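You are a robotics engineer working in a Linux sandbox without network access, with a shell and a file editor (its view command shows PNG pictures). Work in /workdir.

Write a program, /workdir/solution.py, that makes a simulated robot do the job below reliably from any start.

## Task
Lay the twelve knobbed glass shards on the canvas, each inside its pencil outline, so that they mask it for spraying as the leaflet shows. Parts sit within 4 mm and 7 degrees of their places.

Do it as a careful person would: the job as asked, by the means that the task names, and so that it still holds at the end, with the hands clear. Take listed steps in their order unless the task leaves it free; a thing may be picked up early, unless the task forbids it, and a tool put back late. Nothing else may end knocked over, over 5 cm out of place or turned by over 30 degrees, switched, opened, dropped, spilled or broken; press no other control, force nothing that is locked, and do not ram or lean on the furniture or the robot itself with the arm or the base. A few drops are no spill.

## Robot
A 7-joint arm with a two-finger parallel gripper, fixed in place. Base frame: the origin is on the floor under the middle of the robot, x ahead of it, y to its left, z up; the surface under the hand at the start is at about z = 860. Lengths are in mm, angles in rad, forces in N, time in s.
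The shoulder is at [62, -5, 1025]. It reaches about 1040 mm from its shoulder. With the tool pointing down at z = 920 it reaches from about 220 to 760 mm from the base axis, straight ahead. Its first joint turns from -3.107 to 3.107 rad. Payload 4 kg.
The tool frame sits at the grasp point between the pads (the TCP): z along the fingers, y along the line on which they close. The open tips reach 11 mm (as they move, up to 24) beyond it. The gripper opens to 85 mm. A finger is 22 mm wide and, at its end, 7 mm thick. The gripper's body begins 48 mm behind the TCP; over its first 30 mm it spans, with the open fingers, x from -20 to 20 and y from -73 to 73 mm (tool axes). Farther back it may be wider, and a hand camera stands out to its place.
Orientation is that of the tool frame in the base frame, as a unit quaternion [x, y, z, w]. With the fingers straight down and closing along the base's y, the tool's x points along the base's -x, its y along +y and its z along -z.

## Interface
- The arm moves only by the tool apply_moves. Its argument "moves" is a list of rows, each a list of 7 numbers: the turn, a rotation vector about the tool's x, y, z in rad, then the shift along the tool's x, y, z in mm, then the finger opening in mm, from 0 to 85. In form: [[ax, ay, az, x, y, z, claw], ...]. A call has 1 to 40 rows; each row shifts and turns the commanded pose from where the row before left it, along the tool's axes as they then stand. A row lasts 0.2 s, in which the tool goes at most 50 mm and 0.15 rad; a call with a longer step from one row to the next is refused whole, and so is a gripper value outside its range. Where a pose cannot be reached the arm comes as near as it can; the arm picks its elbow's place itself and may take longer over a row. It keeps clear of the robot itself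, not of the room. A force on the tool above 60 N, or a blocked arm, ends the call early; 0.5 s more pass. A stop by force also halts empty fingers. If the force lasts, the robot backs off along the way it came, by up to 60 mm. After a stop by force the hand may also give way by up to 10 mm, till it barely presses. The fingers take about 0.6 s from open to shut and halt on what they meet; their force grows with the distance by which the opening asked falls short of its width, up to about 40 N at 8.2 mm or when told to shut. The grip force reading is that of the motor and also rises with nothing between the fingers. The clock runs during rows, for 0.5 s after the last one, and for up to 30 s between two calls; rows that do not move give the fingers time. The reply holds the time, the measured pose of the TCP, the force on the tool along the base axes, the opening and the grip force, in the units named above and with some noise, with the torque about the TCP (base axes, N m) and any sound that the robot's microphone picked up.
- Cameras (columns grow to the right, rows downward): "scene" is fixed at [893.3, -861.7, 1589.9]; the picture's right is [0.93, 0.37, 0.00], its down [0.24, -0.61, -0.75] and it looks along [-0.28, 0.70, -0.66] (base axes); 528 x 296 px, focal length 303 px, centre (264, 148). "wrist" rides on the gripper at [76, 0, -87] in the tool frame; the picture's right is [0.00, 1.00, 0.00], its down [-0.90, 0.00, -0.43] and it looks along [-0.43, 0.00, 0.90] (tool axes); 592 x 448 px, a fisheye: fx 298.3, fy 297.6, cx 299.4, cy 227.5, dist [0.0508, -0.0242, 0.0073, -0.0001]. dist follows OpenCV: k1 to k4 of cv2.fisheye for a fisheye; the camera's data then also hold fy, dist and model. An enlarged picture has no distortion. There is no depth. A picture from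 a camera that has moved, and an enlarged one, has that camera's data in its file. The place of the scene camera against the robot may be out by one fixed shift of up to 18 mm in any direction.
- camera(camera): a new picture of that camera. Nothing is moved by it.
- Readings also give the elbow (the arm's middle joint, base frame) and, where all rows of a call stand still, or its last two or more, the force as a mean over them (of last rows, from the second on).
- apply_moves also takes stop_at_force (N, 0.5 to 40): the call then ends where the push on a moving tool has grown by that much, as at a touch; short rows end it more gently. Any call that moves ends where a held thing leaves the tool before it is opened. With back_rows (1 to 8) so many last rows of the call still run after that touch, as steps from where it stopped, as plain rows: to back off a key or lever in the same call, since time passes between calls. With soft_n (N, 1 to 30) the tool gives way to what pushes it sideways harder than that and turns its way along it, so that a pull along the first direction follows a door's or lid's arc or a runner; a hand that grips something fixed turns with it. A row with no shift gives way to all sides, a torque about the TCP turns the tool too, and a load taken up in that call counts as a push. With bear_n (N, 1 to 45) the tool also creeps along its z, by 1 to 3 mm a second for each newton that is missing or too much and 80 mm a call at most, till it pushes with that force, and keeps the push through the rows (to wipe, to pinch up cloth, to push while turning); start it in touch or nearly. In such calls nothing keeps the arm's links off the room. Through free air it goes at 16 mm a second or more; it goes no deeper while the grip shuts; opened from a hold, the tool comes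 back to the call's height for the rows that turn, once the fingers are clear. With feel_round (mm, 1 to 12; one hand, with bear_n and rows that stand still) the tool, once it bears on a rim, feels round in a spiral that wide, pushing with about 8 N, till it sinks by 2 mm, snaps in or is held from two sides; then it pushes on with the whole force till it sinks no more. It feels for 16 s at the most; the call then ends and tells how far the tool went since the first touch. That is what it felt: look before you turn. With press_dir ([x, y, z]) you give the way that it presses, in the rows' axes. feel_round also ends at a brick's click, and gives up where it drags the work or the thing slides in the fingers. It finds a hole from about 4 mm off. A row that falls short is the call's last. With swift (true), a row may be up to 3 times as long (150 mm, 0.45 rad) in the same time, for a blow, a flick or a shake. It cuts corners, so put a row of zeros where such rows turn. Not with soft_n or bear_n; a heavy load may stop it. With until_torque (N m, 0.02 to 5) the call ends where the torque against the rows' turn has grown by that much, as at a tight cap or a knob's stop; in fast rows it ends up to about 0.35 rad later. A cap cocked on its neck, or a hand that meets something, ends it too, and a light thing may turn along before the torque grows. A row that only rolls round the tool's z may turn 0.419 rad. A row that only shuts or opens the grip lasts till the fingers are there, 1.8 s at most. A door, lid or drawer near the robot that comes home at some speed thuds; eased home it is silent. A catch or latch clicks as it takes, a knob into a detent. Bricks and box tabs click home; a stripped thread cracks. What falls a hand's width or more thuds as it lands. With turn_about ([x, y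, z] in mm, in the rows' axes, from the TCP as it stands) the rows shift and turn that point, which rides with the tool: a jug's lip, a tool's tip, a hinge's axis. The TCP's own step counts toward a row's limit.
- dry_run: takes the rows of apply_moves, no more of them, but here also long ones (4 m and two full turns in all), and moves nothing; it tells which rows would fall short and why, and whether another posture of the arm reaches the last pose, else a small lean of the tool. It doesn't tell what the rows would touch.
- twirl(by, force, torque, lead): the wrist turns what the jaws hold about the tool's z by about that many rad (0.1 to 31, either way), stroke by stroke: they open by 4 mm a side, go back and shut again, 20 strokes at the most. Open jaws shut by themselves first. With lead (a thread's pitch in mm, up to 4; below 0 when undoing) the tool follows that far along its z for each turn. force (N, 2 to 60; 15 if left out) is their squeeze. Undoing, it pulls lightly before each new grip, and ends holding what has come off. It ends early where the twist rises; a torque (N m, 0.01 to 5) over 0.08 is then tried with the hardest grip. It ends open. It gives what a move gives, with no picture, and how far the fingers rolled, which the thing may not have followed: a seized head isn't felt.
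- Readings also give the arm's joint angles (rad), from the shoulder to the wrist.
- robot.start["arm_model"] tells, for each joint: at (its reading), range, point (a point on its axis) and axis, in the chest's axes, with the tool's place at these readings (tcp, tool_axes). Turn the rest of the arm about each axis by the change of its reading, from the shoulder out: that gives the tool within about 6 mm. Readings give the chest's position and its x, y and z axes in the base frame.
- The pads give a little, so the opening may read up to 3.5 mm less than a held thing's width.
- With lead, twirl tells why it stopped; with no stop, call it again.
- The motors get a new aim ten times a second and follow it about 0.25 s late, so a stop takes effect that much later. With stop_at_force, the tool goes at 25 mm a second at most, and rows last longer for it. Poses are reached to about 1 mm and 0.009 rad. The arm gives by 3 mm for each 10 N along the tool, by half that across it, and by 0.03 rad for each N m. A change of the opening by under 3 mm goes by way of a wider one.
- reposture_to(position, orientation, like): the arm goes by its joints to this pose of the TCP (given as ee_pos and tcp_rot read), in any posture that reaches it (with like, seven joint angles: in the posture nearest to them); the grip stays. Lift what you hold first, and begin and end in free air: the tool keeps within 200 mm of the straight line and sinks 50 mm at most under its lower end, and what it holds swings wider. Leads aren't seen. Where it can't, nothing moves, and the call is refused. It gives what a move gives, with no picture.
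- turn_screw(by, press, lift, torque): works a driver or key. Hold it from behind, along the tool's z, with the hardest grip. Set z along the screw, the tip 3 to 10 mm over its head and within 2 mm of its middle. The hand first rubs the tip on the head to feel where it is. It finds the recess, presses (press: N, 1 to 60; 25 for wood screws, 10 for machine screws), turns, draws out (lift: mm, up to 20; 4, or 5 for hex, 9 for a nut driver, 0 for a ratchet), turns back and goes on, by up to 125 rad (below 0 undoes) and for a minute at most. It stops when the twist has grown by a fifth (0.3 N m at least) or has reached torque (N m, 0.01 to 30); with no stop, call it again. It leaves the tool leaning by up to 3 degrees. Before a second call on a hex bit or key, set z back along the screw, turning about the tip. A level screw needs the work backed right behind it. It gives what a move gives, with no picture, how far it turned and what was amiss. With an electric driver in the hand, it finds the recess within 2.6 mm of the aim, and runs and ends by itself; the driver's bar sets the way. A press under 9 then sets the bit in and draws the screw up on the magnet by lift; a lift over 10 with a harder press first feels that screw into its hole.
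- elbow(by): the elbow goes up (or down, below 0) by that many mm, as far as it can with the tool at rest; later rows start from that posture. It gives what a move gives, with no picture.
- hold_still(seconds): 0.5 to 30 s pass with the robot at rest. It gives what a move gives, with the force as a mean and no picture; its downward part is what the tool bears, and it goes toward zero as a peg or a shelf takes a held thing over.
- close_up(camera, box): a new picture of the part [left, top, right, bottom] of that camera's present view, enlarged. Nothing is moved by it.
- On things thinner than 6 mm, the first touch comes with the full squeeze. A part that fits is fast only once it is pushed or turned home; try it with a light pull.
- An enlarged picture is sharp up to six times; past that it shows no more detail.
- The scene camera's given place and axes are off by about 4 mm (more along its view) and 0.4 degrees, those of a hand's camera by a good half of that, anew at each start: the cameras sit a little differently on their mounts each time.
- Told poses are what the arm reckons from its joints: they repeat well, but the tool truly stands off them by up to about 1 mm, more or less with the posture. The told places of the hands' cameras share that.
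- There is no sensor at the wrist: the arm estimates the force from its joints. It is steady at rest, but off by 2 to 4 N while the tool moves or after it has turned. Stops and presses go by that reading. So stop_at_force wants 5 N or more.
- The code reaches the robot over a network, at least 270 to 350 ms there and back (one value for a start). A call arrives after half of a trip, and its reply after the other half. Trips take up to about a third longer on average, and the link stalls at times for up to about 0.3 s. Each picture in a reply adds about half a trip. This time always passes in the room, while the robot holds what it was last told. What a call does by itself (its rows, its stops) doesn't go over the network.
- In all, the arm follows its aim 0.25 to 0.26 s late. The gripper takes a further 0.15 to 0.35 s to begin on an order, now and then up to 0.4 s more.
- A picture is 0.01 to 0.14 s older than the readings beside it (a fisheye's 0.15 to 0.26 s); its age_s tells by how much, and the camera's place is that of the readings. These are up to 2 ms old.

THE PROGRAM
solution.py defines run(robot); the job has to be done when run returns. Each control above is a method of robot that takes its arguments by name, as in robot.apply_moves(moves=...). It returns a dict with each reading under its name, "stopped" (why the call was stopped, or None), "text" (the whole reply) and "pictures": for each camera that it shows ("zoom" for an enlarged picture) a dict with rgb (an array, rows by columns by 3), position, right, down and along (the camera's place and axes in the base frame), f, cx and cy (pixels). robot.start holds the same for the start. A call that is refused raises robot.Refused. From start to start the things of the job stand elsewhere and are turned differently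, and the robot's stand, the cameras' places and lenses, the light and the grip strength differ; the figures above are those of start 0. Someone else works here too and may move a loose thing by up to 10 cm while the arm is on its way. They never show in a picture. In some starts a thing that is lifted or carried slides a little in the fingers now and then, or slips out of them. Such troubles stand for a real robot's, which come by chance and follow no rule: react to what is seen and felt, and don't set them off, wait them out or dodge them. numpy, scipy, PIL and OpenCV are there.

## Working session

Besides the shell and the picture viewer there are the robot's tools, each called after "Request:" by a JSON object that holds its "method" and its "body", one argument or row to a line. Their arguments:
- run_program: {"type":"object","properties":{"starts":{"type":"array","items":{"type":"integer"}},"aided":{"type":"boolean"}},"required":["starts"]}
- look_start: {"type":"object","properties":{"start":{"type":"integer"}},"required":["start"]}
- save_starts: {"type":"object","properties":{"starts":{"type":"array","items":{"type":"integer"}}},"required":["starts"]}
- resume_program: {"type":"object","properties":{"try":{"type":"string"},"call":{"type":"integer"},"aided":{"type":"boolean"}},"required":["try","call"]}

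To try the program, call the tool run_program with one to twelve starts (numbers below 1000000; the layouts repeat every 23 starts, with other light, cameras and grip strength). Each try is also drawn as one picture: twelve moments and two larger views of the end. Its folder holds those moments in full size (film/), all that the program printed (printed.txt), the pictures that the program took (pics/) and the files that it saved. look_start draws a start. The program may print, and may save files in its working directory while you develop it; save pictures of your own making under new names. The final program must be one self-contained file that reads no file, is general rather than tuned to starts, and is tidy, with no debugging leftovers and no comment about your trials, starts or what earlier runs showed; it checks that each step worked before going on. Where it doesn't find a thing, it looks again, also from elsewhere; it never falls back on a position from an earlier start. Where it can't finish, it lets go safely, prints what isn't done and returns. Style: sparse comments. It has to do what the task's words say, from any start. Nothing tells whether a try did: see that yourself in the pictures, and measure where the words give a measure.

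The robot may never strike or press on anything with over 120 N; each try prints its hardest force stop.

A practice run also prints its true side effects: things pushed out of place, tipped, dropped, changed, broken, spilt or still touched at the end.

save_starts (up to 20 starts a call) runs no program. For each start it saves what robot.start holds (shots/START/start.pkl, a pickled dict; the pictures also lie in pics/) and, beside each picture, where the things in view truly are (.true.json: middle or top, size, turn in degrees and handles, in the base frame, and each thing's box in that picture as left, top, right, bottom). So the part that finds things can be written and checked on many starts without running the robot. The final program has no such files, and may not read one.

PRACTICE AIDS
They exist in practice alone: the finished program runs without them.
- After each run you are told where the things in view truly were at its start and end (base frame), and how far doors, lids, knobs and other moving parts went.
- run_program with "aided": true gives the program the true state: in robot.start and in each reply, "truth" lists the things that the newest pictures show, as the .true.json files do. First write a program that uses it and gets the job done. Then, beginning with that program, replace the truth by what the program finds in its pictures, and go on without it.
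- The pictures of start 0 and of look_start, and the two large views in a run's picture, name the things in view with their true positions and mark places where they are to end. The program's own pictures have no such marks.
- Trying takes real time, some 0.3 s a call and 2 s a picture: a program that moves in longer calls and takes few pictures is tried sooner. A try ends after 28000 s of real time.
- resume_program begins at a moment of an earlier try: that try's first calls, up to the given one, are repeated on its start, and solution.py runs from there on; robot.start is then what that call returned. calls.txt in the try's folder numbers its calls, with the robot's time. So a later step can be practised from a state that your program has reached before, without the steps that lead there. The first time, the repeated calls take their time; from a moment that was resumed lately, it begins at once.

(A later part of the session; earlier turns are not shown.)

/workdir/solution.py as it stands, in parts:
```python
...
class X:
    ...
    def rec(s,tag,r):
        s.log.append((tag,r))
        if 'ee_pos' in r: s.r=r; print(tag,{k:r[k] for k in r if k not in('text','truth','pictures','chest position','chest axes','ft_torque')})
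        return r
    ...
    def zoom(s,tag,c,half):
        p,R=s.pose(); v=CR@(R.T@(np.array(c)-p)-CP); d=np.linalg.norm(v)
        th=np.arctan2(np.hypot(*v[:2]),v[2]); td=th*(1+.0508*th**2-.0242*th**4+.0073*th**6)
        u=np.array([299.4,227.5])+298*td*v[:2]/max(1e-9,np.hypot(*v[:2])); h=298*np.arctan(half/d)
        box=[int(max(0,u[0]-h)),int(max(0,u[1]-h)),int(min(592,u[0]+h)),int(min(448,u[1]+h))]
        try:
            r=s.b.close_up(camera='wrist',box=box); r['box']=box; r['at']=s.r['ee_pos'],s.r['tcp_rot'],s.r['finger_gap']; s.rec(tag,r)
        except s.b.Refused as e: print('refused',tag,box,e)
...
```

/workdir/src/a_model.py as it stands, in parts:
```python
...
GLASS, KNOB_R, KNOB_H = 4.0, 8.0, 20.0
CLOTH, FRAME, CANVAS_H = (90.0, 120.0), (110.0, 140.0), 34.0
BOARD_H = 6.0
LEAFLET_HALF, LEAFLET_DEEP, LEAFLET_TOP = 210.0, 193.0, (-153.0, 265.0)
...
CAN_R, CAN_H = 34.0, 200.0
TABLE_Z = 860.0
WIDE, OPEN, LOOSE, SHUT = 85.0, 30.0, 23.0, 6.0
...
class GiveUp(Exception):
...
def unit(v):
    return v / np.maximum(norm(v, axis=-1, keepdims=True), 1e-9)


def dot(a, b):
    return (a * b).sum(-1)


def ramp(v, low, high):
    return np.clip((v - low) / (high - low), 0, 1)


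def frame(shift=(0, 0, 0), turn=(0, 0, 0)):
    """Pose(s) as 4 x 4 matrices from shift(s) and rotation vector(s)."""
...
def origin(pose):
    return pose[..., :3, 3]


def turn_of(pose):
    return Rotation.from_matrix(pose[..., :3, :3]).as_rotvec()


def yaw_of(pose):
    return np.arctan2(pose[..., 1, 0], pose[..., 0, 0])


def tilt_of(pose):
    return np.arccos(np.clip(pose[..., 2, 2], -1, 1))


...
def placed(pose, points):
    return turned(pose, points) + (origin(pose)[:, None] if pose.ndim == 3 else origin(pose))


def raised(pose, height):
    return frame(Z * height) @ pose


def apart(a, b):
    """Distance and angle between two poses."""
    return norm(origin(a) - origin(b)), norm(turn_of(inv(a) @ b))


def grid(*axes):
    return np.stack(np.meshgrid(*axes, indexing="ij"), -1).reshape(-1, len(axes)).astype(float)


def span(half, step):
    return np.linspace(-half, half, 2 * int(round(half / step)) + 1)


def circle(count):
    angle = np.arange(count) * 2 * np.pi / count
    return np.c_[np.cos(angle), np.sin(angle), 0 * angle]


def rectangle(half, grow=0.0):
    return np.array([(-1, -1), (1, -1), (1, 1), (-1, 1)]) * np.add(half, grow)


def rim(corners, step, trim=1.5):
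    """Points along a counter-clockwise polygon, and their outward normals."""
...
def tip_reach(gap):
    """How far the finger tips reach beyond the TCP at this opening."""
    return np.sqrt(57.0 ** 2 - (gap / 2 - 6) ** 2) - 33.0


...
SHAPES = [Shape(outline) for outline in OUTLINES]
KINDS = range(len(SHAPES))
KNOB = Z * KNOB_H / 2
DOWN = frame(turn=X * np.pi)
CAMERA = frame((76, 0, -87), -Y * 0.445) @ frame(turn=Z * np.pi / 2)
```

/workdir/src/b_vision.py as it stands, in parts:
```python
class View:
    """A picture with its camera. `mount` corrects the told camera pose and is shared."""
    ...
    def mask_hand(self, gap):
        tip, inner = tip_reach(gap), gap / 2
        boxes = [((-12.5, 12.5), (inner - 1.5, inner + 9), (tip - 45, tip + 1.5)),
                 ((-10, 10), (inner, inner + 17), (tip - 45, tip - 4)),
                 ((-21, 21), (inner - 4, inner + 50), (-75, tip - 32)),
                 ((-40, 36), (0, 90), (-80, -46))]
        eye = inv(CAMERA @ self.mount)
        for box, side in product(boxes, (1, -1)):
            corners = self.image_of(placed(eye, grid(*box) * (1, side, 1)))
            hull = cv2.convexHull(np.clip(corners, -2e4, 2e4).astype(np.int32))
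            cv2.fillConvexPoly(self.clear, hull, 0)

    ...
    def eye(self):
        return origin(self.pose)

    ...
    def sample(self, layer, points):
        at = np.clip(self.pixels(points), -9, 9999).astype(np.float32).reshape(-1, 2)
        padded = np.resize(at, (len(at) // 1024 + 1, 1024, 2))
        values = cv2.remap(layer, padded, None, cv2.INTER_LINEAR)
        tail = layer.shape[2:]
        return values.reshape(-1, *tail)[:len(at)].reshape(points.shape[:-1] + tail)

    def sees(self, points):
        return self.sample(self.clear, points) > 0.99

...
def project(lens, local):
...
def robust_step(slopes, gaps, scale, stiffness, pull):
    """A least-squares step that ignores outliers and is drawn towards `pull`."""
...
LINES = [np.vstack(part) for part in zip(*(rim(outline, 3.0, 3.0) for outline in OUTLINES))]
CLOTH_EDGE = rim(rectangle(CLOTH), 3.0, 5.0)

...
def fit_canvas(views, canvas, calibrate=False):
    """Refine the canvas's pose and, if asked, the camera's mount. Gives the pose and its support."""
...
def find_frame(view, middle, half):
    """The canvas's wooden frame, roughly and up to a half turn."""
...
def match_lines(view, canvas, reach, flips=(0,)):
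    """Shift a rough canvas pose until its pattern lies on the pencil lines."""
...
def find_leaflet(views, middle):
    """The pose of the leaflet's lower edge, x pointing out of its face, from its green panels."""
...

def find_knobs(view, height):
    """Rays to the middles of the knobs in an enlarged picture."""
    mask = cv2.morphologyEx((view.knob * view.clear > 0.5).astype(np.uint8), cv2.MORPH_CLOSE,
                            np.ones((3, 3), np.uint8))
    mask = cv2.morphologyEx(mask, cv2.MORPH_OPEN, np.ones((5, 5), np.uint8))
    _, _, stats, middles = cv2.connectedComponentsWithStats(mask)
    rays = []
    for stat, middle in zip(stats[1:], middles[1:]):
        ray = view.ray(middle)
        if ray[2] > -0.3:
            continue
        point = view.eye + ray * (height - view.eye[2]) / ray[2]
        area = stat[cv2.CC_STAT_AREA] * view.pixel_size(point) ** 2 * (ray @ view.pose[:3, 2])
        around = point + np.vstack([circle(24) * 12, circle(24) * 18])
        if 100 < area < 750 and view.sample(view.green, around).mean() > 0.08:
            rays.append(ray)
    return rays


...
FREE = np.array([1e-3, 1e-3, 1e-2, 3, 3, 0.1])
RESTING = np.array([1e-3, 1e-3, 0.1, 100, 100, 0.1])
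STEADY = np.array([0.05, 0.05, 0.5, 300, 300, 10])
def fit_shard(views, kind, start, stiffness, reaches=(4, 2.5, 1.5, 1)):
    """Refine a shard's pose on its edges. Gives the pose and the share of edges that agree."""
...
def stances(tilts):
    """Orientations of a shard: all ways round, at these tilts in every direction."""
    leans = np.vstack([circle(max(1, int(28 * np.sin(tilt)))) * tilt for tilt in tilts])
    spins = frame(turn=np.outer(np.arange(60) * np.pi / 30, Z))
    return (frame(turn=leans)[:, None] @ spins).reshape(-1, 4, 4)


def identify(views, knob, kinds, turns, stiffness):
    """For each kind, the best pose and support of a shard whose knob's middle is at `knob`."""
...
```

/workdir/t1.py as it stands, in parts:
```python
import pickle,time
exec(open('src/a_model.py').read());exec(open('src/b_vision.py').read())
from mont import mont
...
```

View /workdir/v/a.png

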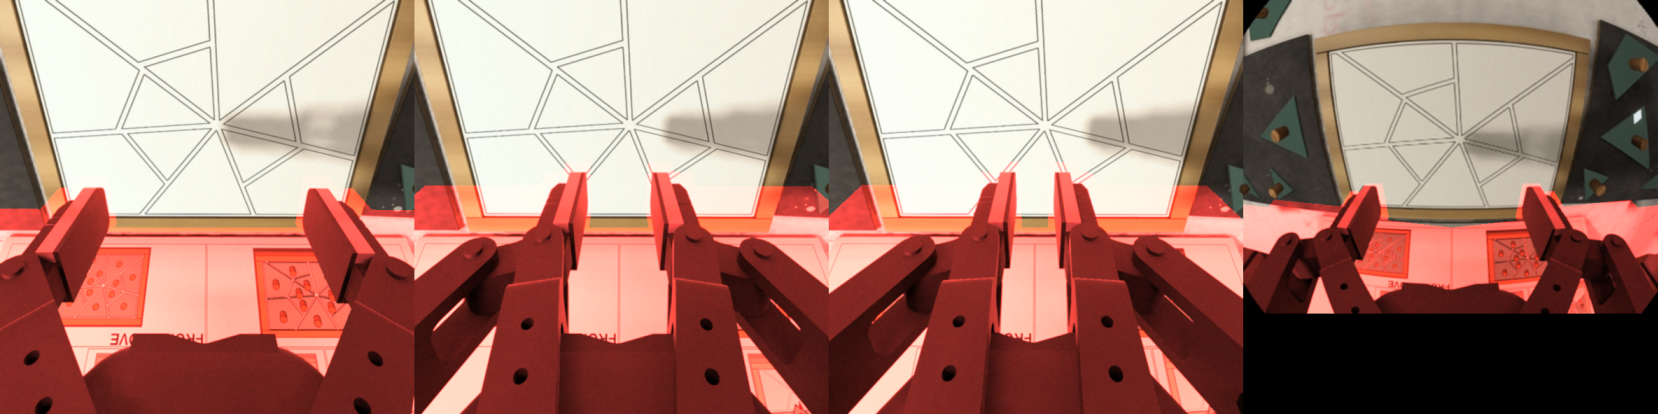

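```bash
cd /workdir; df -h . | tail -1; python3 - <<'E'
s=open('src/b_vision.py').read()
s=s.replace("""                 ((-10, 10), (inner, inner + 17), (tip - 45, tip - 4)),
                 ((-21, 21), (inner - 4, inner + 50), (-75, tip - 32)),
                 ((-40, 36), (0, 90), (-80, -46))]""","""                 ((-9, 9), (inner, inner + 17), (tip - 45, tip - 6)),
                 ((-20, 20), (inner - 4, inner + 28), (-50, tip - 39)),
                 ((-20, 20), (inner / 2, inner + 50), (-60, tip - 50)),
                 ((-20, 30), (0, 120), (-80, -56))]""")
s=s.replace('''def find_knobs(''','''def can_scores(views, feet):
    """How well upright cylinders standing at `feet` are outlined in the views."""
    heights = np.linspace(15, 120, 8)[:, None] * Z
    total, count = np.zeros(len(feet)), np.zeros(len(feet))
    for view in views:
        light = np.log(view.grey + 15)
        side = unit(np.cross(Z, feet - view.eye))[:, None]
        step = norm(feet - view.eye, axis=1)[:, None, None] / view.lens["f"] * 2
        edges, seen = [], True
        for way in (side, -side):
            wall = feet[:, None] + heights + way * (CAN_R - 1)
            jump = view.sample(light, wall + way * step) - view.sample(light, wall - way * step)
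            edges.append(ramp(abs(jump), 0.04, 0.25).mean(1))
            seen &= view.sees(wall + way * step).all(1)
        total += np.minimum(*edges) * seen
        count += seen
    return total / (count + 1)


def find_cans(views, middle):
    feet = middle + grid(span(350, 4), span(760, 4), [0])
    scores = can_scores(views, feet)
    cans = []
    while scores.max() > 0.5:
        cans.append(feet[scores.argmax()])
        scores[norm(feet - cans[-1], axis=1) < 2 * CAN_R] = 0
    return cans


def find_knobs(''')
s=s.replace("CLOTH_EDGE = rim(rectangle(CLOTH), 3.0, 5.0)","CLOTH_EDGE = rim(rectangle(CLOTH, -0.3), 3.0, 5.0)")
open('src/b_vision.py','w').write(s)
E
cat > src/c_plan.py <<'E'
def hand_balls(gap):
    """The hand as balls (x, y, z, radius) in the tool's frame."""
    tip, inner = tip_reach(gap), gap / 2
    finger = np.vstack([grid([-7.5, 0, 7.5], [inner + 4], [tip - 4, tip - 12, tip - 20], [4.5]),
                        grid([-3, 3], [inner + 8], [tip - 15], [6]),
                        grid([-3, 3], [inner + 9], [tip - 30], [9]),
                        grid([-8, 8], [inner + 12], [tip - 50], [14]),
                        [(0, inner + 32, tip - 60, 17), (0, 50, -68, 25), (55, 25, -160, 30)]])
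    body = [(0, 0, -78, 38), (0, 0, -115, 43), (76, 0, -100, 27), (50, 0, -125, 28)]
    wrist = grid([0], [0], [-160, -200, -240, -280, -315], [49])
    return np.vstack([finger, finger * (1, -1, 1, 1), body, wrist])


def pointing(yaw, pitch):
    """The tool pointing down, its x along `yaw`, then pitched so that the camera rises."""
    return frame(turn=np.multiply.outer(yaw, Z)) @ DOWN @ frame(turn=np.multiply.outer(pitch, Y))


def grips(pitches):
    """Tool poses in a shard's frame that pinch its knob with the tips just off the glass."""
    yaw, pitch = grid(np.arange(36) * np.pi / 18, pitches).T
    crossing = 15.0
    tip_height = 2.5 + 11 * abs(np.sin(pitch))
    back = tip_reach(2 * KNOB_R) - (crossing - tip_height) / np.cos(pitch)
    return frame(Z * crossing) @ pointing(yaw, pitch) @ frame(-np.outer(back, Z)), pitch


def outside(*excesses):
    """Signed distance to a solid, from the distances beyond its bounds along each axis."""
    excesses = np.array(np.broadcast_arrays(*excesses))
    return norm(np.maximum(excesses, 0), axis=0) + np.minimum(excesses.max(0), 0)


class Room:
    """What the arm can reach and what it must keep off."""

    TIGHT, AMPLE = 4.0, 22.0

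    def __init__(self, start):
        model = start["arm_model"]
        joints = np.array(model["point"], float)
        self.shoulder = np.add(start["chest position"], (*joints[0, :2], joints[1, 2]))
        chain = np.array([joints[1], joints[3], joints[5], model["tcp"]])
        self.upper, self.fore, self.hand = norm(np.diff(chain, axis=0), axis=1)
        self.table = TABLE_Z
        self.canvas = self.leaflet = None
        self.cans = []
        self.random = np.random.default_rng(0)

    def bearing(self, points):
        return np.arctan2(points[..., 1] - self.shoulder[1], points[..., 0] - self.shoulder[0])

    def posture(self, tools):
        """Elbow (at its highest), wrist, wrist roll and slack to the joints' ends."""
        wrist = origin(tools) - tools[:, :3, 2] * self.hand
        stretch = norm(wrist - self.shoulder, axis=1)
        way = unit(wrist - self.shoulder)
        ahead = (self.upper ** 2 - self.fore ** 2 + stretch ** 2) / (2 * stretch)
        rise = np.sqrt(np.maximum(self.upper ** 2 - ahead ** 2, 0))
        elbow = self.shoulder + way * ahead[:, None] + unit(Z - way * way[:, 2:]) * rise[:, None]
        forearm = unit(wrist - elbow)
        hinge = unit(np.cross(forearm, tools[:, :3, 2]))
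        bend = np.arccos(np.clip(dot(forearm, tools[:, :3, 2]), -1, 1))
        roll = np.arctan2(dot(hinge, tools[:, :3, 0]), -dot(hinge, tools[:, :3, 1]))
        slack = np.min([2 * (self.upper + self.fore - 6 - stretch), stretch - 280,
                        250 * (2.02 - bend), 150 * (bend - 0.2), 100 * (2.85 - abs(roll)),
                        60 * dot(hinge, unit(np.cross(Z, way)))], axis=0)
        return elbow, wrist, roll, slack

    def to_leaflet(self, points):
        x, y, z = np.moveaxis(placed(inv(self.leaflet), points), -1, 0)
        side = np.stack([x, z], -1)
        corners = np.array([(0, 0), LEAFLET_TOP, (-LEAFLET_DEEP, 0)])
        near, within = np.inf, True
        for a, b in zip(corners, corners[1:]):
            share = np.clip((side - a) @ (b - a) / dot(b - a, b - a), 0, 1)
            near = np.minimum(near, norm(side - a - share[..., None] * (b - a), axis=-1))
            within &= (side - a) @ (b[1] - a[1], a[0] - b[0]) < 0
        return outside(np.where(within, -near, near), abs(y) - LEAFLET_HALF)

    def to_tall(self, points):
        distance = np.full(points.shape[:-1], np.inf)
        if self.leaflet is not None:
            distance = self.to_leaflet(points)
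        for foot in self.cans:
            off = points - foot
            can = outside(norm(off[..., :2], axis=-1) - CAN_R - 3, off[..., 2] - CAN_H)
            distance = np.minimum(distance, can)
        return distance

    def to_low(self, points, shards):
        distance = points[..., 2] - self.table
        if self.canvas is not None:
            x, y, z = np.moveaxis(placed(inv(self.canvas), points), -1, 0)
            distance = np.minimum(distance, outside(abs(x) - FRAME[0], abs(y) - FRAME[1], z))
        low = points[..., 2] < self.table + 120
        for pose in shards:
            x, y, z = placed(inv(pose), points[low]).T
            knob = outside(np.hypot(x, y) - KNOB_R, abs(z - KNOB_H / 2) - KNOB_H / 2)
            distance[low] = np.minimum(distance[low], knob)
        return distance

    def clearance(self, tools, gap, shards, load=None):
        """The least room at each tool pose; a mm beside low things counts as four."""
        elbow, wrist, _, slack = self.posture(tools)
        shares = np.linspace(0.2, 1, 17)[:, None]
        arm = np.hstack([self.shoulder + (elbow - self.shoulder)[:, None] * shares,
                         elbow[:, None] + (wrist - elbow)[:, None] * shares[::2]])
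        balls = hand_balls(gap)
        if load is not None:
            balls = np.vstack([balls, np.c_[load, np.zeros(len(load))]])
        hand, radii = placed(tools, balls[:, :3]), balls[:, 3]
        return np.min([slack, self.to_tall(arm).min(1) - 48, (self.to_tall(hand) - radii).min(1),
                       4 * (self.to_low(hand, shards) - radii).min(1)], axis=0)

    def cost(self, tools, clearance):
        """How awkward each tool pose is; infinite where there is no room."""
        squeeze = 1 - ramp(clearance, self.TIGHT, self.AMPLE)
        roll = self.posture(tools)[2]
        return np.where(clearance < self.TIGHT, np.inf, 3 * squeeze ** 2 + 0.1 * roll ** 2)

    def coordinates(self, tool):
        """A tool pose as place, lean, and yaw from its bearing: these blend without a wrap."""
        axis = np.cross(-Z, tool[:3, 2])
        lean = unit(axis) * np.arctan2(norm(axis), -tool[2, 2])
        yaw = yaw_of(frame(turn=-Z * self.bearing(origin(tool))) @ frame(turn=-lean) @ tool)
        return np.r_[origin(tool), lean, yaw]

    def poses(self, coordinates):
        yaw = coordinates[:, 6] + self.bearing(coordinates)
        return frame(coordinates[:, :3], coordinates[:, 3:6]) @ pointing(yaw, 0 * yaw)

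    def detours(self, a, b):
        up, out = np.eye(7)[2], np.eye(7)[0]
        yield []
        for lift, swing in product((0, 30, 70, 130, 220), (0, 1, 2)):
            top = max(a[2], b[2]) + lift
            over = [end + up * (top - end[2]) for end in (a, b)]
            front = max(a[0], b[0], self.shoulder[0] + 400 + 60 * swing)
            around = [end + out * (front - end[0]) for end in over] if swing else []
            yield over[:1] + around + over[1:]
        for _ in range(150):
            ends = [a + up * self.random.uniform(0, 60), b + up * self.random.uniform(0, 60)]
            middle = a + (b - a) * self.random.random(7) + up * self.random.uniform(0, 200)
            yield [ends[0], middle + self.random.normal(0, (90, 90, 0, 0.2, 0.2, 0, 0.5)), ends[1]]

    def route(self, start, goal, gap, shards, load=None):
        """Way points from `start` to `goal` with room all along, or None."""
        ends = self.clearance(np.array([start, goal]), gap, shards, load).min()
        a, b = self.coordinates(start), self.coordinates(goal)
        best, most = None, min(self.TIGHT, ends) - 2
        for detour in self.detours(a, b):
            stops = np.array([a, *detour, b])
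            trail = np.vstack([np.linspace(p, q, steps(p, q, 7, 0.07) + 1)
                               for p, q in zip(stops, stops[1:])])
            room = self.clearance(self.poses(trail), gap, shards, load).min()
            if room > most:
                best, most = stops[1:], room
            if room >= min(self.AMPLE, ends) - 2:
                break
        return None if best is None else self.poses(best)


def steps(a, b, length, angle):
    turn = norm(b[3:6] - a[3:6]) + abs(b[6] - a[6])
    return int(max(norm(b[:3] - a[:3]) / length, turn / angle)) + 1
E
cat > src/d_job.py <<'E'
class Retry(Exception):
    pass


@dataclass(eq=False)
class Shard:
    kind: int
    pose: np.ndarray
    support: dict
    sure: bool = False


class Hand:
    """Moves the tool and takes pictures."""

    def __init__(self, robot):
        self.robot = robot
        self.reading = robot.start
        self.room = Room(robot.start)
        self.fisheye = robot.start["pictures"]["wrist"]
        self.mount = np.eye(4)
        self.claw = WIDE
        self.shards = []
        self.held = self.hold = None

    @property
    def tool(self):
        return frame(self.reading["ee_pos"], Rotation.from_quat(self.reading["tcp_rot"]).as_rotvec())

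    @property
    def gap(self):
        return self.reading["finger_gap"]

    def lying(self, but=None):
        return [shard.pose for shard in self.shards if shard not in (but, self.held)]

    def has_knob(self):
        return 2 * KNOB_R - 5 < self.gap < 2 * KNOB_R + 4

    def send(self, rows, **options):
        """Run rows; tells whether they ran to their end."""
        rows = [[*map(float, row), self.claw] for row in rows]
        for first in range(0, len(rows), 40):
            self.reading = self.robot.apply_moves(moves=rows[first:first + 40], **options)
            if self.held:
                self.held.pose = self.tool @ self.hold
                self.check_hold()
            if self.reading["stopped"]:
                return False
        return True

    def check_hold(self):
        stopped = self.reading["stopped"]
        if stopped and self.has_knob():
            self.reading = {**self.robot.hold_still(seconds=0.5), "stopped": stopped}
        if not self.has_knob():
            self.held.pose[2, 3] = self.ground(origin(self.held.pose)) + GLASS
            self.held.sure, self.held = False, None
            raise Retry("the shard slipped out of the fingers")

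    def move(self, stops, stride=28.0, **options):
        """Go in straight, eased legs through the poses."""
        trail = [self.tool]
        for stop in stops:
            a, b = self.room.coordinates(trail[-1]), self.room.coordinates(stop)
            count = steps(a, b, stride, 0.1)
            while True:
                share = np.linspace(0, 1, count + 1)
                share -= 0.35 * np.sin(2 * np.pi * share) / (2 * np.pi)
                leg = self.room.poses(a + share[:, None] * (b - a))
                if norm(turn_of(inv(leg[:-1]) @ leg[1:]), axis=1).max() < 0.145:
                    break
                count += 1
            trail.extend(leg[1:])
        trail = np.array(trail + trail[-1:])
        hops = inv(trail[:-1]) @ trail[1:]
        return self.send(np.hstack([turn_of(hops), origin(hops)]).round(5), **options)

    def set_claw(self, opening):
        if opening != self.claw:
            self.claw = opening
            self.send(np.zeros((2, 6)))

    def travel(self, goal):
        load = placed(self.hold, SHAPES[self.held.kind].underside) if self.held else None
        gap = max(self.gap, self.claw)
        stops = self.room.route(self.tool, goal, gap, self.lying(), load)
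        if stops is None:
            raise Retry("no free way")
        if not self.move(stops):
            raise Retry(f"stopped on the way: {self.reading['stopped']}")
        distance, angle = apart(self.tool, goal)
        if distance > 6 or angle > 0.06:
            raise Retry("the arm fell short")

    def ground(self, point):
        """About how high a shard rests at this place."""
        on_canvas = (abs(placed(inv(self.room.canvas), point)[:2]) < FRAME).all()
        return self.room.table + (CANVAS_H if on_canvas else BOARD_H - 1)

    def wide_view(self):
        return View(self.robot.camera(camera="wrist")["pictures"]["wrist"], self.mount, self.gap)

    def zoom(self, point, half):
        """An enlarged picture of `half` mm around the point."""
        local = placed(inv(self.tool @ CAMERA @ self.mount), point)
        size = np.array(self.fisheye["rgb"].shape[1::-1])
        middle = np.clip(project(self.fisheye, local), 0, size)
        reach = 0.92 * self.fisheye["f"] * np.arctan(half / norm(local))
        box = np.clip([middle - reach, middle + reach], 0, size).astype(int).ravel().tolist()
        picture = self.robot.close_up(camera="wrist", box=box)["pictures"]["zoom"]
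        return View(picture, self.mount, self.gap)

    def facing(self, point, distance, yaws, pitches):
        """Tool poses whose camera sees the point from this far, clear of the fingers."""
        sight = unit(np.array([0, -0.2, 1.0])) * distance
        tools = pointing(self.room.bearing(point) + np.array(yaws), np.array(pitches))
        return frame(point) @ tools @ frame(-placed(CAMERA, sight))

    def look(self, point, half, distance, unlike=()):
        """Go and take a picture from above, or from another side than the views in `unlike`."""
        yaws, pitches = grid(span(2.4, 0.3), np.arange(-0.3, 0.95, 0.13)).T
        tools = np.vstack([self.facing(point, distance + more, yaws, pitches) for more in (0, 60)])
        sights = placed(tools, origin(CAMERA)[None])[:, 0] - point
        room = self.room.clearance(tools, self.claw, self.lying())
        cost = self.room.cost(tools, room - 8) + 0.005 * norm(sights, axis=1)
        cost += 2 * np.arccos(unit(sights)[:, 2].clip(-1, 1))
        cost += 0.3 * norm(turn_of(inv(self.tool) @ tools), axis=1)
        for view in unlike:
            parallax = np.arccos((unit(sights) @ unit(view.eye - point)).clip(-1, 1))
            cost += 8 * np.maximum(0.4 - parallax, 0)
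        if not np.isfinite(cost.min()):
            raise Retry("no place to look from")
        self.travel(tools[cost.argmin()])
        return self.zoom(point, half)


class Job(Hand):
    GRIPS, PITCHES = grips([0, 0.15, 0.3, 0.42, 0.54, 0.62, 0.7, 0.78, 0.86, -0.15, -0.3])
    HOVER = KNOB_H + GLASS + 8
    LIKELY, CERTAIN = 0.3, 0.5

    def do(self):
        self.unwind()
        self.find_station()
        self.survey(0)
        for _ in range(4):
            for kind in KINDS:
                self.lay(kind)
            self.inspect()
            if not self.missing():
                break

    def unwind(self):
        """Rise over all that stands on the table and bring the wrist to mid-range."""
        high = raised(self.tool, max(0, TABLE_Z + 335 - self.tool[2, 3]))
        roll = self.reading["joint angles"][6]
        count = int(abs(roll) / 0.25) + 1
        if not (self.move([high]) and self.send([(0, 0, roll / count, 0, 0, 0)] * count)):
            raise GiveUp("the arm is blocked")

    def find_station(self):
        """Find the canvas and the leaflet from high up."""
        room = self.room
        for bearing in (-0.1, 0.3, -0.5, 0.7, -0.9):
            way = np.array([np.cos(bearing), np.sin(bearing), 0])
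            below = np.append(room.shoulder[:2], TABLE_Z)
            self.travel(frame(below + way * 420 + Z * 335) @ pointing(bearing, 0.2))
            view = self.wide_view()
            self.wide_views = [view]
            if room.leaflet is None:
                room.leaflet = find_leaflet([view], below + way * 400)
            rough = find_frame(view, below + way * 500 + Z * CANVAS_H, 320)
            if rough is not None and room.leaflet is not None and self.calibrate(rough):
                return
        raise GiveUp("the canvas and its leaflet were not found")

    def calibrate(self, rough):
        """Measure the canvas and the camera's mount together, from several sides."""
        yaws, pitches = (0, 0, 1.5, 1.5, -1.5, -1.5), (0.5, -0.1, -0.1, 0.5, 0.5, -0.1)
        views, seen = [], []
        self.mount[:] = np.eye(4)
        tools = self.facing(origin(rough), 250, yaws, pitches)
        for tool in tools[self.room.clearance(tools, self.claw, []) > 12]:
            self.travel(tool)
            views.append(self.zoom(origin(rough), 135))
            rough = match_lines(views[-1], rough, 12, (0,) if seen else (0, np.pi))
            seen.append(origin(rough))
        if len(views) < 3:
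            return False
        slopes = np.vstack([np.hstack([np.eye(3), -view.told[:3, :3]]) for view in views])
        step = robust_step(slopes, (seen - origin(rough)).ravel(), 2.0,
                           np.array([0, 0, 0, 0.02, 0.02, 0.02]), np.zeros(6))
        self.mount[:] = frame(step[3:])
        canvas, _ = fit_canvas(views, frame(step[:3]) @ rough, calibrate=True)
        canvas, support = fit_canvas(views, canvas, calibrate=True)
        if support > 0.6:
            self.room.canvas, self.room.table = canvas, canvas[2, 3] - CANVAS_H
        return support > 0.6

    def survey(self, attempt):
        """Look over the table all round the canvas; each attempt looks from elsewhere."""
        self.claw = WIDE
        spots = np.array([(-160, -340, 0), (60, -320, 0), (110, 0, 0), (80, 290, 0),
                          (-20, 450, 0), (-160, 340, 0)]) - Z * CANVAS_H
        views = []
        for spot in placed(self.room.canvas, spots + circle(3)[attempt % 3] * 90 * (attempt > 0)):
            try:
                views.append(self.look(spot, 205, 385))
            except Retry:
                continue
            self.wide_views.append(self.wide_view())
        self.room.cans = find_cans(self.wide_views[-7:], origin(self.room.canvas) - Z * CANVAS_H)
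        for view in views:
            self.take_stock(view)

    def knobs_in(self, view, height):
        """Rays to the knobs in a view, less those printed on the leaflet."""
        rays = find_knobs(view, height + GLASS + KNOB_H / 2)
        along = np.arange(0, 500, 5)[:, None]
        return [ray for ray in rays if self.room.to_leaflet(
            view.eye + ray * np.minimum(along, (height + 10 - view.eye[2]) / ray[2])).min() > 0]

    def off_ray(self, shard, view, ray):
        return norm(np.cross(placed(shard.pose, KNOB) - view.eye, ray))

    def take_stock(self, view):
        """Note the shards in a view that are not yet known."""
        for ray in self.knobs_in(view, self.room.table + BOARD_H):
            if any(self.off_ray(shard, view, ray) < 12 for shard in self.shards):
                continue
            knob = view.eye + ray * (self.room.canvas[2, 3] - view.eye[2]) / ray[2]
            knob += ray * (self.ground(knob) + GLASS + KNOB_H / 2 - knob[2]) / ray[2]
            fits = identify([view], knob, KINDS, stances([0]), RESTING)
            kind = max(fits, key=lambda k: fits[k][1])
            self.shards.append(Shard(kind, fits[kind][0], {k: fit[1] for k, fit in fits.items()}))

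    def examine(self, shard):
        """Look closely at a shard; if it is gone, forget it and look around."""
        self.claw = OPEN
        knob = placed(shard.pose, KNOB)
        half = SHAPES[shard.kind].radius + 25
        views, sights = [], []
        for _ in range(4):
            view = self.look(knob, half, 190, views)
            if shard.sure and not views and self.confirm(shard, view):
                return
            views.append(view)
            others = [other for other in self.shards if other is not shard]
            rays = [ray for ray in self.knobs_in(view, shard.pose[2, 3] - GLASS)
                    if self.off_ray(shard, view, ray) < min(
                        [35] + [self.off_ray(other, view, ray) for other in others])]
            if rays:
                sights.append((view.eye, min(rays, key=lambda r: self.off_ray(shard, view, r))))
            elif not sights:
                break
            if len(sights) < 2:
                continue
            knob = crossing(sights, knob)
            for tilts in ([0], [0.3, 0.55, 0.8]):
                fits = identify(views, knob, KINDS, stances(tilts), FREE)
                kind = max(fits, key=lambda k: fits[k][1])
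                if fits[kind][1] > self.CERTAIN:
                    for other in others:
                        other.sure &= other.kind != kind
                    shard.kind, shard.pose, shard.sure = kind, fits[kind][0], True
                    return
        self.shards.remove(shard)
        self.take_stock(self.look(knob, 170, 330))

    def confirm(self, shard, view):
        """Update a known shard from one view, if it still lies about where it was."""
        pose, support = fit_shard([view], shard.kind, shard.pose, STEADY)
        shard.sure = support > self.LIKELY
        if shard.sure:
            shard.pose = pose
        return shard.sure

    def locate(self, kind):
        """The shard of this kind, freshly seen."""
        surveys = 0
        for _ in range(25):
            options = [shard for shard in self.shards if shard.kind == kind or not shard.sure]
            if options:
                shard = max(options, key=lambda s: (s.sure, s.kind == kind, s.support.get(kind, 0)))
                self.examine(shard)
                if shard in self.shards and shard.kind == kind:
                    return shard
            elif surveys < 3:
                surveys += 1
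                self.survey(surveys)
            else:
                break
        return None

    def home(self, kind):
        return self.room.canvas @ SHAPES[kind].home

    def misfit(self, kind, pose, goal):
        """How far the worst corner is from its place, sideways and in height."""
        corners = np.c_[SHAPES[kind].corners, np.zeros(len(SHAPES[kind].corners))]
        off = placed(pose, corners) - placed(goal, corners)
        return norm(off[:, :2], axis=1).max(), abs(off[:, 2]).max()

    def is_home(self, shard):
        sideways, height = self.misfit(shard.kind, shard.pose, self.home(shard.kind))
        return shard.sure and sideways < 2.0 and height < 2.5

    def missing(self):
        done = {shard.kind for shard in self.shards if self.is_home(shard)}
        return [kind for kind in KINDS if kind not in done]

    def lay(self, kind):
        for _ in range(10):
            if kind not in self.missing():
                return
            try:
                shard = self.locate(kind)
                if shard is None or self.is_home(shard):
                    return
                plan = self.plan(shard, [self.home(kind)]) or self.plan(shard, self.parking(shard))
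                if plan is None:
                    return
                self.pick(shard, plan[0])
                self.put(plan[1])
                self.examine(shard)
            except Retry as trouble:
                print(f"Shard {kind + 1}: {trouble}; trying again.")
                self.let_go()

    def plan(self, shard, goals):
        """The handiest grip and goal for moving the shard, or None."""
        room, others = self.room, self.lying(shard)

        def cost(tools, gap, rise):
            least = [room.clearance(raised(tools, up), gap, others) for up in (0, rise / 2, rise)]
            return room.cost(tools, np.min(least, axis=0))

        taking = cost(shard.pose @ self.GRIPS, OPEN, self.lift(shard)) + 1.5 * abs(self.PITCHES)
        able = np.isfinite(taking)
        if not able.any() or not len(goals):
            return None
        costs = np.array([taking[able] + cost(goal @ self.GRIPS[able], LOOSE, self.HOVER)
                          + norm(origin(goal) - origin(shard.pose)) / 400 for goal in goals])
        goal, grip = np.unravel_index(costs.argmin(), costs.shape)
        return (self.GRIPS[able][grip], goals[goal]) if np.isfinite(costs.min()) else None

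    def parking(self, shard):
        """Free, level places where the shard can be put down for a new grip."""
        room, radius = self.room, SHAPES[shard.kind].radius
        side = np.sign(placed(inv(room.canvas), origin(shard.pose))[1])
        middle = placed(room.canvas, np.array([0, side * 290, BOARD_H - CANVAS_H]))
        self.claw = WIDE
        view = self.look(middle, 200, 350)
        self.take_stock(view)
        spots = middle + grid(span(150, 10), span(150, 10), [0])
        goals = (frame(spots)[:, None] @ frame(turn=np.outer(np.arange(12) * np.pi / 6, Z)))
        goals = goals.reshape(-1, 4, 4)
        shape = SHAPES[shard.kind]
        under = placed(goals, np.vstack([shape.underside + Z * GLASS,
                                         (shape.points + 7 * shape.normals)[::2]]))
        own = norm(under[..., :2] - shard.pose[:2, 3], axis=-1).min(1) < 3
        dark = view.sample(view.grey, under) < 0.55 * np.percentile(view.grey, 90)
        busy = np.maximum(view.sample(view.green, under), view.sample(view.wood, under)) > 0.6
        free = view.sees(under).all(1) & (busy.sum(1) == 0) & (dark.mean(1) > 0.93) & ~own
        free &= norm(origin(goals) - origin(shard.pose), axis=1) > radius
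        goals = raised(goals[free], GLASS)
        reach = norm(origin(goals)[:, :2] - room.shoulder[:2], axis=1)
        goals = goals[np.argsort(np.maximum(reach, 600) + room.random.uniform(0, 30, len(goals)))]
        return goals[:40]

    def lift(self, shard):
        """How far to lift a shard so that it passes over the knobs around it."""
        lowest = placed(shard.pose, SHAPES[shard.kind].underside)[:, 2].min()
        return max(self.ground(origin(shard.pose)) + self.HOVER + 4 - lowest, 20)

    def pick(self, shard, grip):
        self.claw = OPEN
        self.travel(shard.pose @ raised(grip, 30))
        view = self.zoom(origin(shard.pose), SHAPES[shard.kind].radius + 15)
        if not self.confirm(shard, view):
            raise Retry("the shard is not where it was")
        if not self.move([shard.pose @ raised(grip, 20), shard.pose @ grip], 5, stop_at_force=10):
            shard.sure = False
            raise Retry("the fingers met something")
        self.set_claw(SHUT)
        if not self.has_knob():
            shard.sure = False
            raise Retry("the fingers missed the knob")
        self.held, self.hold = shard, inv(self.tool) @ shard.pose
        self.hold[1, 3] = 0
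        self.source = shard.pose
        if not self.move([raised(self.tool, self.lift(shard))], 12):
            raise Retry("stopped while lifting")

    def sight_held(self):
        """See how the shard sits in the fingers."""
        shard = self.held
        view = self.zoom(origin(shard.pose), SHAPES[shard.kind].radius + 15)
        fit = fit_shard([view], shard.kind, shard.pose, RESTING)
        if fit[1] < self.CERTAIN:
            turns = frame(turn=turn_of(shard.pose)) @ stances([0, 0.25])
            fits = identify([view], placed(shard.pose, KNOB), [shard.kind], turns, RESTING)
            fit = max(fit, fits[shard.kind], key=lambda f: f[1])
        if fit[1] > self.LIKELY:
            shard.pose, self.hold = fit[0], inv(self.tool) @ fit[0]
        return view

    def put(self, goal):
        shard = self.held
        self.travel(raised(goal, self.HOVER) @ inv(self.hold))
        self.sight_held()
        self.move([raised(goal, up) @ inv(self.hold) for up in (self.HOVER - 3, GLASS + 3)], 8)
        self.sight_held()
        for attempt in range(4):
            self.move([raised(goal, up) @ inv(self.hold) for up in (GLASS + 2, -0.7)], 2,
                      stop_at_force=8)
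            self.sight_held()
            if self.misfit(shard.kind, shard.pose, goal)[0] < 1.0 + 0.25 * attempt:
                break
            self.move([raised(self.tool, GLASS + 2)])
        self.release()

    def release(self):
        self.held = None
        self.set_claw(LOOSE)
        self.move([raised(self.tool, 30)], 10)

    def let_go(self):
        """Put back what is held and draw the open hand up."""
        if self.held:
            try:
                self.put(self.source)
                return
            except Retry:
                pass
        if self.held:
            try:
                self.move([raised(self.tool, self.room.table - self.held.pose[2, 3])], 5,
                          stop_at_force=8)
            except Retry:
                pass
        self.release()

    def inspect(self):
        """Check every laid shard once more."""
        self.claw = WIDE
        laid = [shard for shard in self.shards if self.is_home(shard)]
        for side in (-1, 1):
            view = self.look(placed(self.room.canvas, Y * side * 55), 110, 260)
            for shard in laid:
                if SHAPES[shard.kind].home[1, 3] * side > 0:
                    self.confirm(shard, view)


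def crossing(sights, near):
    """The point closest to all lines of sight."""
    across = [np.eye(3) - np.outer(ray, ray) for _, ray in sights]
    pull = sum(plane @ eye for plane, (eye, _) in zip(across, sights))
    return np.linalg.solve(sum(across) + 0.002 * np.eye(3), pull + 0.002 * near)


def run(robot):
    job = Job(robot)
    try:
        job.do()
    except (GiveUp, Retry, robot.Refused) as trouble:
        print(f"Stopping: {trouble}.")
        job.let_go()
    missing = job.missing()
    if missing:
        print("Not laid (numbered in the leaflet's order):", [kind + 1 for kind in missing])
    else:
        print("All twelve shards lie inside their outlines.")
E
cat > src/dev.py <<'E'


# ---- development wrapper ----
_run = run


def run(robot):
    import pickle, sys, traceback, time
    np.set_printoptions(precision=1, suppress=True, linewidth=200)
    out = open('dev.txt', 'w'); log = []; G = globals(); state = {'n': 0, 'pic': 0, 'job': None}
    def say(*a): print('[%d]' % state['n'], *a, file=out, flush=True)
    class Spy:
        Refused = robot.Refused
        start = robot.start
        def __getattr__(self, name):
            def call(**kw):
                r = getattr(robot, name)(**kw); state['n'] += 1
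                e = {k: v for k, v in r.items() if k != 'pictures'}
                e['pictures'] = {c: {k: v for k, v in p.items() if k != 'rgb'} for c, p in r['pictures'].items()}
                for c, p in r['pictures'].items():
                    p['id'] = e['pictures'][c]['id'] = state['pic']; state['pic'] += 1
                log.append((name, kw, e))
                if 'ee_pos' in r:
                    extra = [(k, r[k]) for k in r if 'reach' in k or 'sound' in k or 'hear' in k]
                    job = state['job']; room = ''
                    if job and job.room.leaflet is not None:
                        R = job.room; room = 'arm %.0f dz %.0f' % (R.to_leaflet(np.linspace(R.shoulder, r['elbow'], 40)).min() - 48, r['elbow'][2] - R.posture(frame(r['ee_pos'], Rotation.from_quat(r['tcp_rot']).as_rotvec())[None])[0][0, 2])
                    say('  ', name, len(kw.get('moves', [])), 't', r['time'], r['ee_pos'], 'F', r['force'], 'gap', r['finger_gap'], room, 'j', np.round(r['joint angles'], 2).tolist(), ('STOP ' + str(r['stopped'])) if r['stopped'] else '', extra or '')
                return r
            return call
    def P(p): return '%s tilt %.1f yaw %.1f' % (origin(p), np.degrees(tilt_of(p)), np.degrees(yaw_of(p)))
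    depth = [0]; fits = []
    def wrap(name, show):
        f = G[name]
        def g(*a, **k):
            depth[0] += 1; t = time.process_time()
            try: r = f(*a, **k)
            finally: depth[0] -= 1
            if not depth[0]:
                vs = a[0] if isinstance(a[0], list) else [a[0]]
                ids = [v.lens.get('id') for v in vs]
                say(name, 'pics', ids, show(a, r), '%.1fs' % (time.process_time() - t))
                fits.append((name, ids, [x for x in a[1:] if getattr(x, 'size', 0) < 2000], r))
            return r
        G[name] = g
    wrap('fit_shard', lambda a, r: 'kind %d %s s=%.2f moved %.1f' % (a[1], P(r[0]), r[1], apart(a[2], r[0])[0]))
    wrap('identify', lambda a, r: [(k, round(float(r[k][1]), 2), P(r[k][0]) if not i else '') for i, k in enumerate(sorted(r, key=lambda k: -r[k][1])[:2])])
    wrap('fit_canvas', lambda a, r: '%s s=%.2f mount %s %s' % (P(r[0]), r[1], origin(a[0][0].mount), turn_of(a[0][0].mount) * 1000))
    for n in ('find_frame', 'find_leaflet', 'match_lines'): wrap(n, lambda a, r: r if r is None else P(r))
    wrap('find_cans', lambda a, r: np.array(r).tolist())
    def wrapm(name):
        f = getattr(Job, name)
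        def g(self, *a, **k):
            state['job'] = self
            say('>', name, *[('kind %d %s' % (x.kind, P(x.pose)) if isinstance(x, Shard) else x) for x in a if isinstance(x, (Shard, int))])
            try: r = f(self, *a, **k)
            except Retry as e: say('RETRY', name, e); raise
            if name == 'plan': say('plan ->', None if r is None else 'pitch %.2f goal %s' % (np.pi - tilt_of(r[0]), P(r[1])))
            return r
        setattr(Job, name, g)
    for n in ('do', 'survey', 'examine', 'lay', 'plan', 'parking', 'pick', 'put', 'let_go', 'inspect'): wrapm(n)
    if 'hook' in G: G['hook'](say)
    try:
        _run(Spy())
    except Exception:
        traceback.print_exc(file=out); print(traceback.format_exc()[-600:])
    job = state['job']
    try:
        m = {s.kind: np.round(job.misfit(s.kind, s.pose, job.home(s.kind)), 1).tolist() for s in job.shards}
        say('END', sorted(m.items()))
    except Exception: pass
    pickle.dump({'log': log, 'fits': fits, 'mount': job.mount, 'canvas': job.room.canvas, 'leaflet': job.room.leaflet, 'start': robot.start}, open('log.pkl', 'wb'))
    out.close()
E
cat > build.sh <<'E'
#!/bin/bash
cd /workdir
{ cat src/a_model.py; echo; echo; cat src/b_vision.py; echo; echo; cat src/c_plan.py; echo; echo; cat src/d_job.py; } > core.py
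cp core.py solution.py
if [ "$1" != final ]; then cat src/dev.py $2 >> solution.py; fi
python3 -c "import solution"
E
chmod +x build.sh; ./build.sh dev
```

```text
/dev/vda        252G  1.5G   80G   2% /
```

Request:
{"method": "run_program", "body": {
  "starts": [3]
}}

```text
start 3: the program ran to its end; ended at 1283 s after 884 calls; force stops 0; side effects: none; picture: runs/006_start3/film.png
truly, at the start (base frame, mm): knobbed shard middle [524.0, -389.0, 878.0], turned 34.0 degrees; knobbed shard middle [576.0, -523.0, 878.0], turned 58.0 degrees; knobbed shard middle [653.0, -352.0, 878.0], turned 45.0 degrees; knobbed shard middle [476.0, -515.0, 878.0], turned 127.0 degrees; knobbed shard middle [656.0, -469.0, 878.0], turned 135.0 degrees; knobbed shard middle [480.0, -338.0, 878.0], turned 38.0 degrees; knobbed shard middle [684.0, 262.0, 878.0], turned 11.0 degrees; knobbed shard middle [487.0, 162.0, 878.0], turned 167.0 degrees; knobbed shard middle [584.0, 92.0, 878.0], turned 68.0 degrees; knobbed shard middle [579.0, 253.0, 878.0], turned 173.0 degrees; knobbed shard middle [726.0, -206.0, 872.0], turned -170.0 degrees; knobbed shard middle [681.0, 80.0, 878.0], turned -76.0 degrees; shard board middle [560.0, 175.0, 863.0], turned 90.0 degrees; spray nozzle middle [653.0, 378.0, 1008.0], slid to -0.0 (shut 0.0, open 3.0); shard mask leaflet middle [330.0, -130.0, 993.0], turned 90.0 degrees; spray can cap middle [480.0, 585.0, 1034.0], turned 75.0 degrees
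truly, at the end (base frame, mm): knobbed shard middle [609.0, -190.0, 904.0], turned 90.0 degrees; knobbed shard middle [604.0, -48.0, 904.0], turned 90.0 degrees; knobbed shard middle [589.0, -218.0, 904.0], turned 90.0 degrees; knobbed shard middle [630.0, -78.0, 904.0], turned 90.0 degrees; knobbed shard middle [578.0, -99.0, 904.0], turned 90.0 degrees; knobbed shard middle [571.0, -170.0, 904.0], turned 90.0 degrees; knobbed shard middle [517.0, -54.0, 905.0], turned 90.0 degrees; knobbed shard middle [510.0, -204.0, 904.0], turned 90.0 degrees; knobbed shard middle [519.0, -122.0, 905.0], turned 90.0 degrees; knobbed shard middle [537.0, -102.0, 904.0], turned 90.0 degrees; knobbed shard middle [534.0, -171.0, 904.0], turned 90.0 degrees; knobbed shard middle [591.0, -111.0, 904.0], turned 90.0 degrees; penciled canvas middle [569.0, -130.0, 877.0], turned 88.0 degrees; shard mask leaflet middle [358.0, -124.0, 993.0], turned 86.0 degrees; shard board middle [585.0, 179.0, 863.0], turned 95.0 degrees; shard board middle [565.0, -437.0, 863.0], turned 89.0 degrees
truly, parts that move: spray nozzle slides from 0 (shut) to 3 (open) mm: -0 at the start, -0 to -0 on the way, -0 at the end
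Shard 8: stopped on the way: stopped in row 16: the arm was blocked (upper arm on something outside); the commanded pose is now the measured one; trying again.
Not laid (numbered in the leaflet's order): [5, 8]
```

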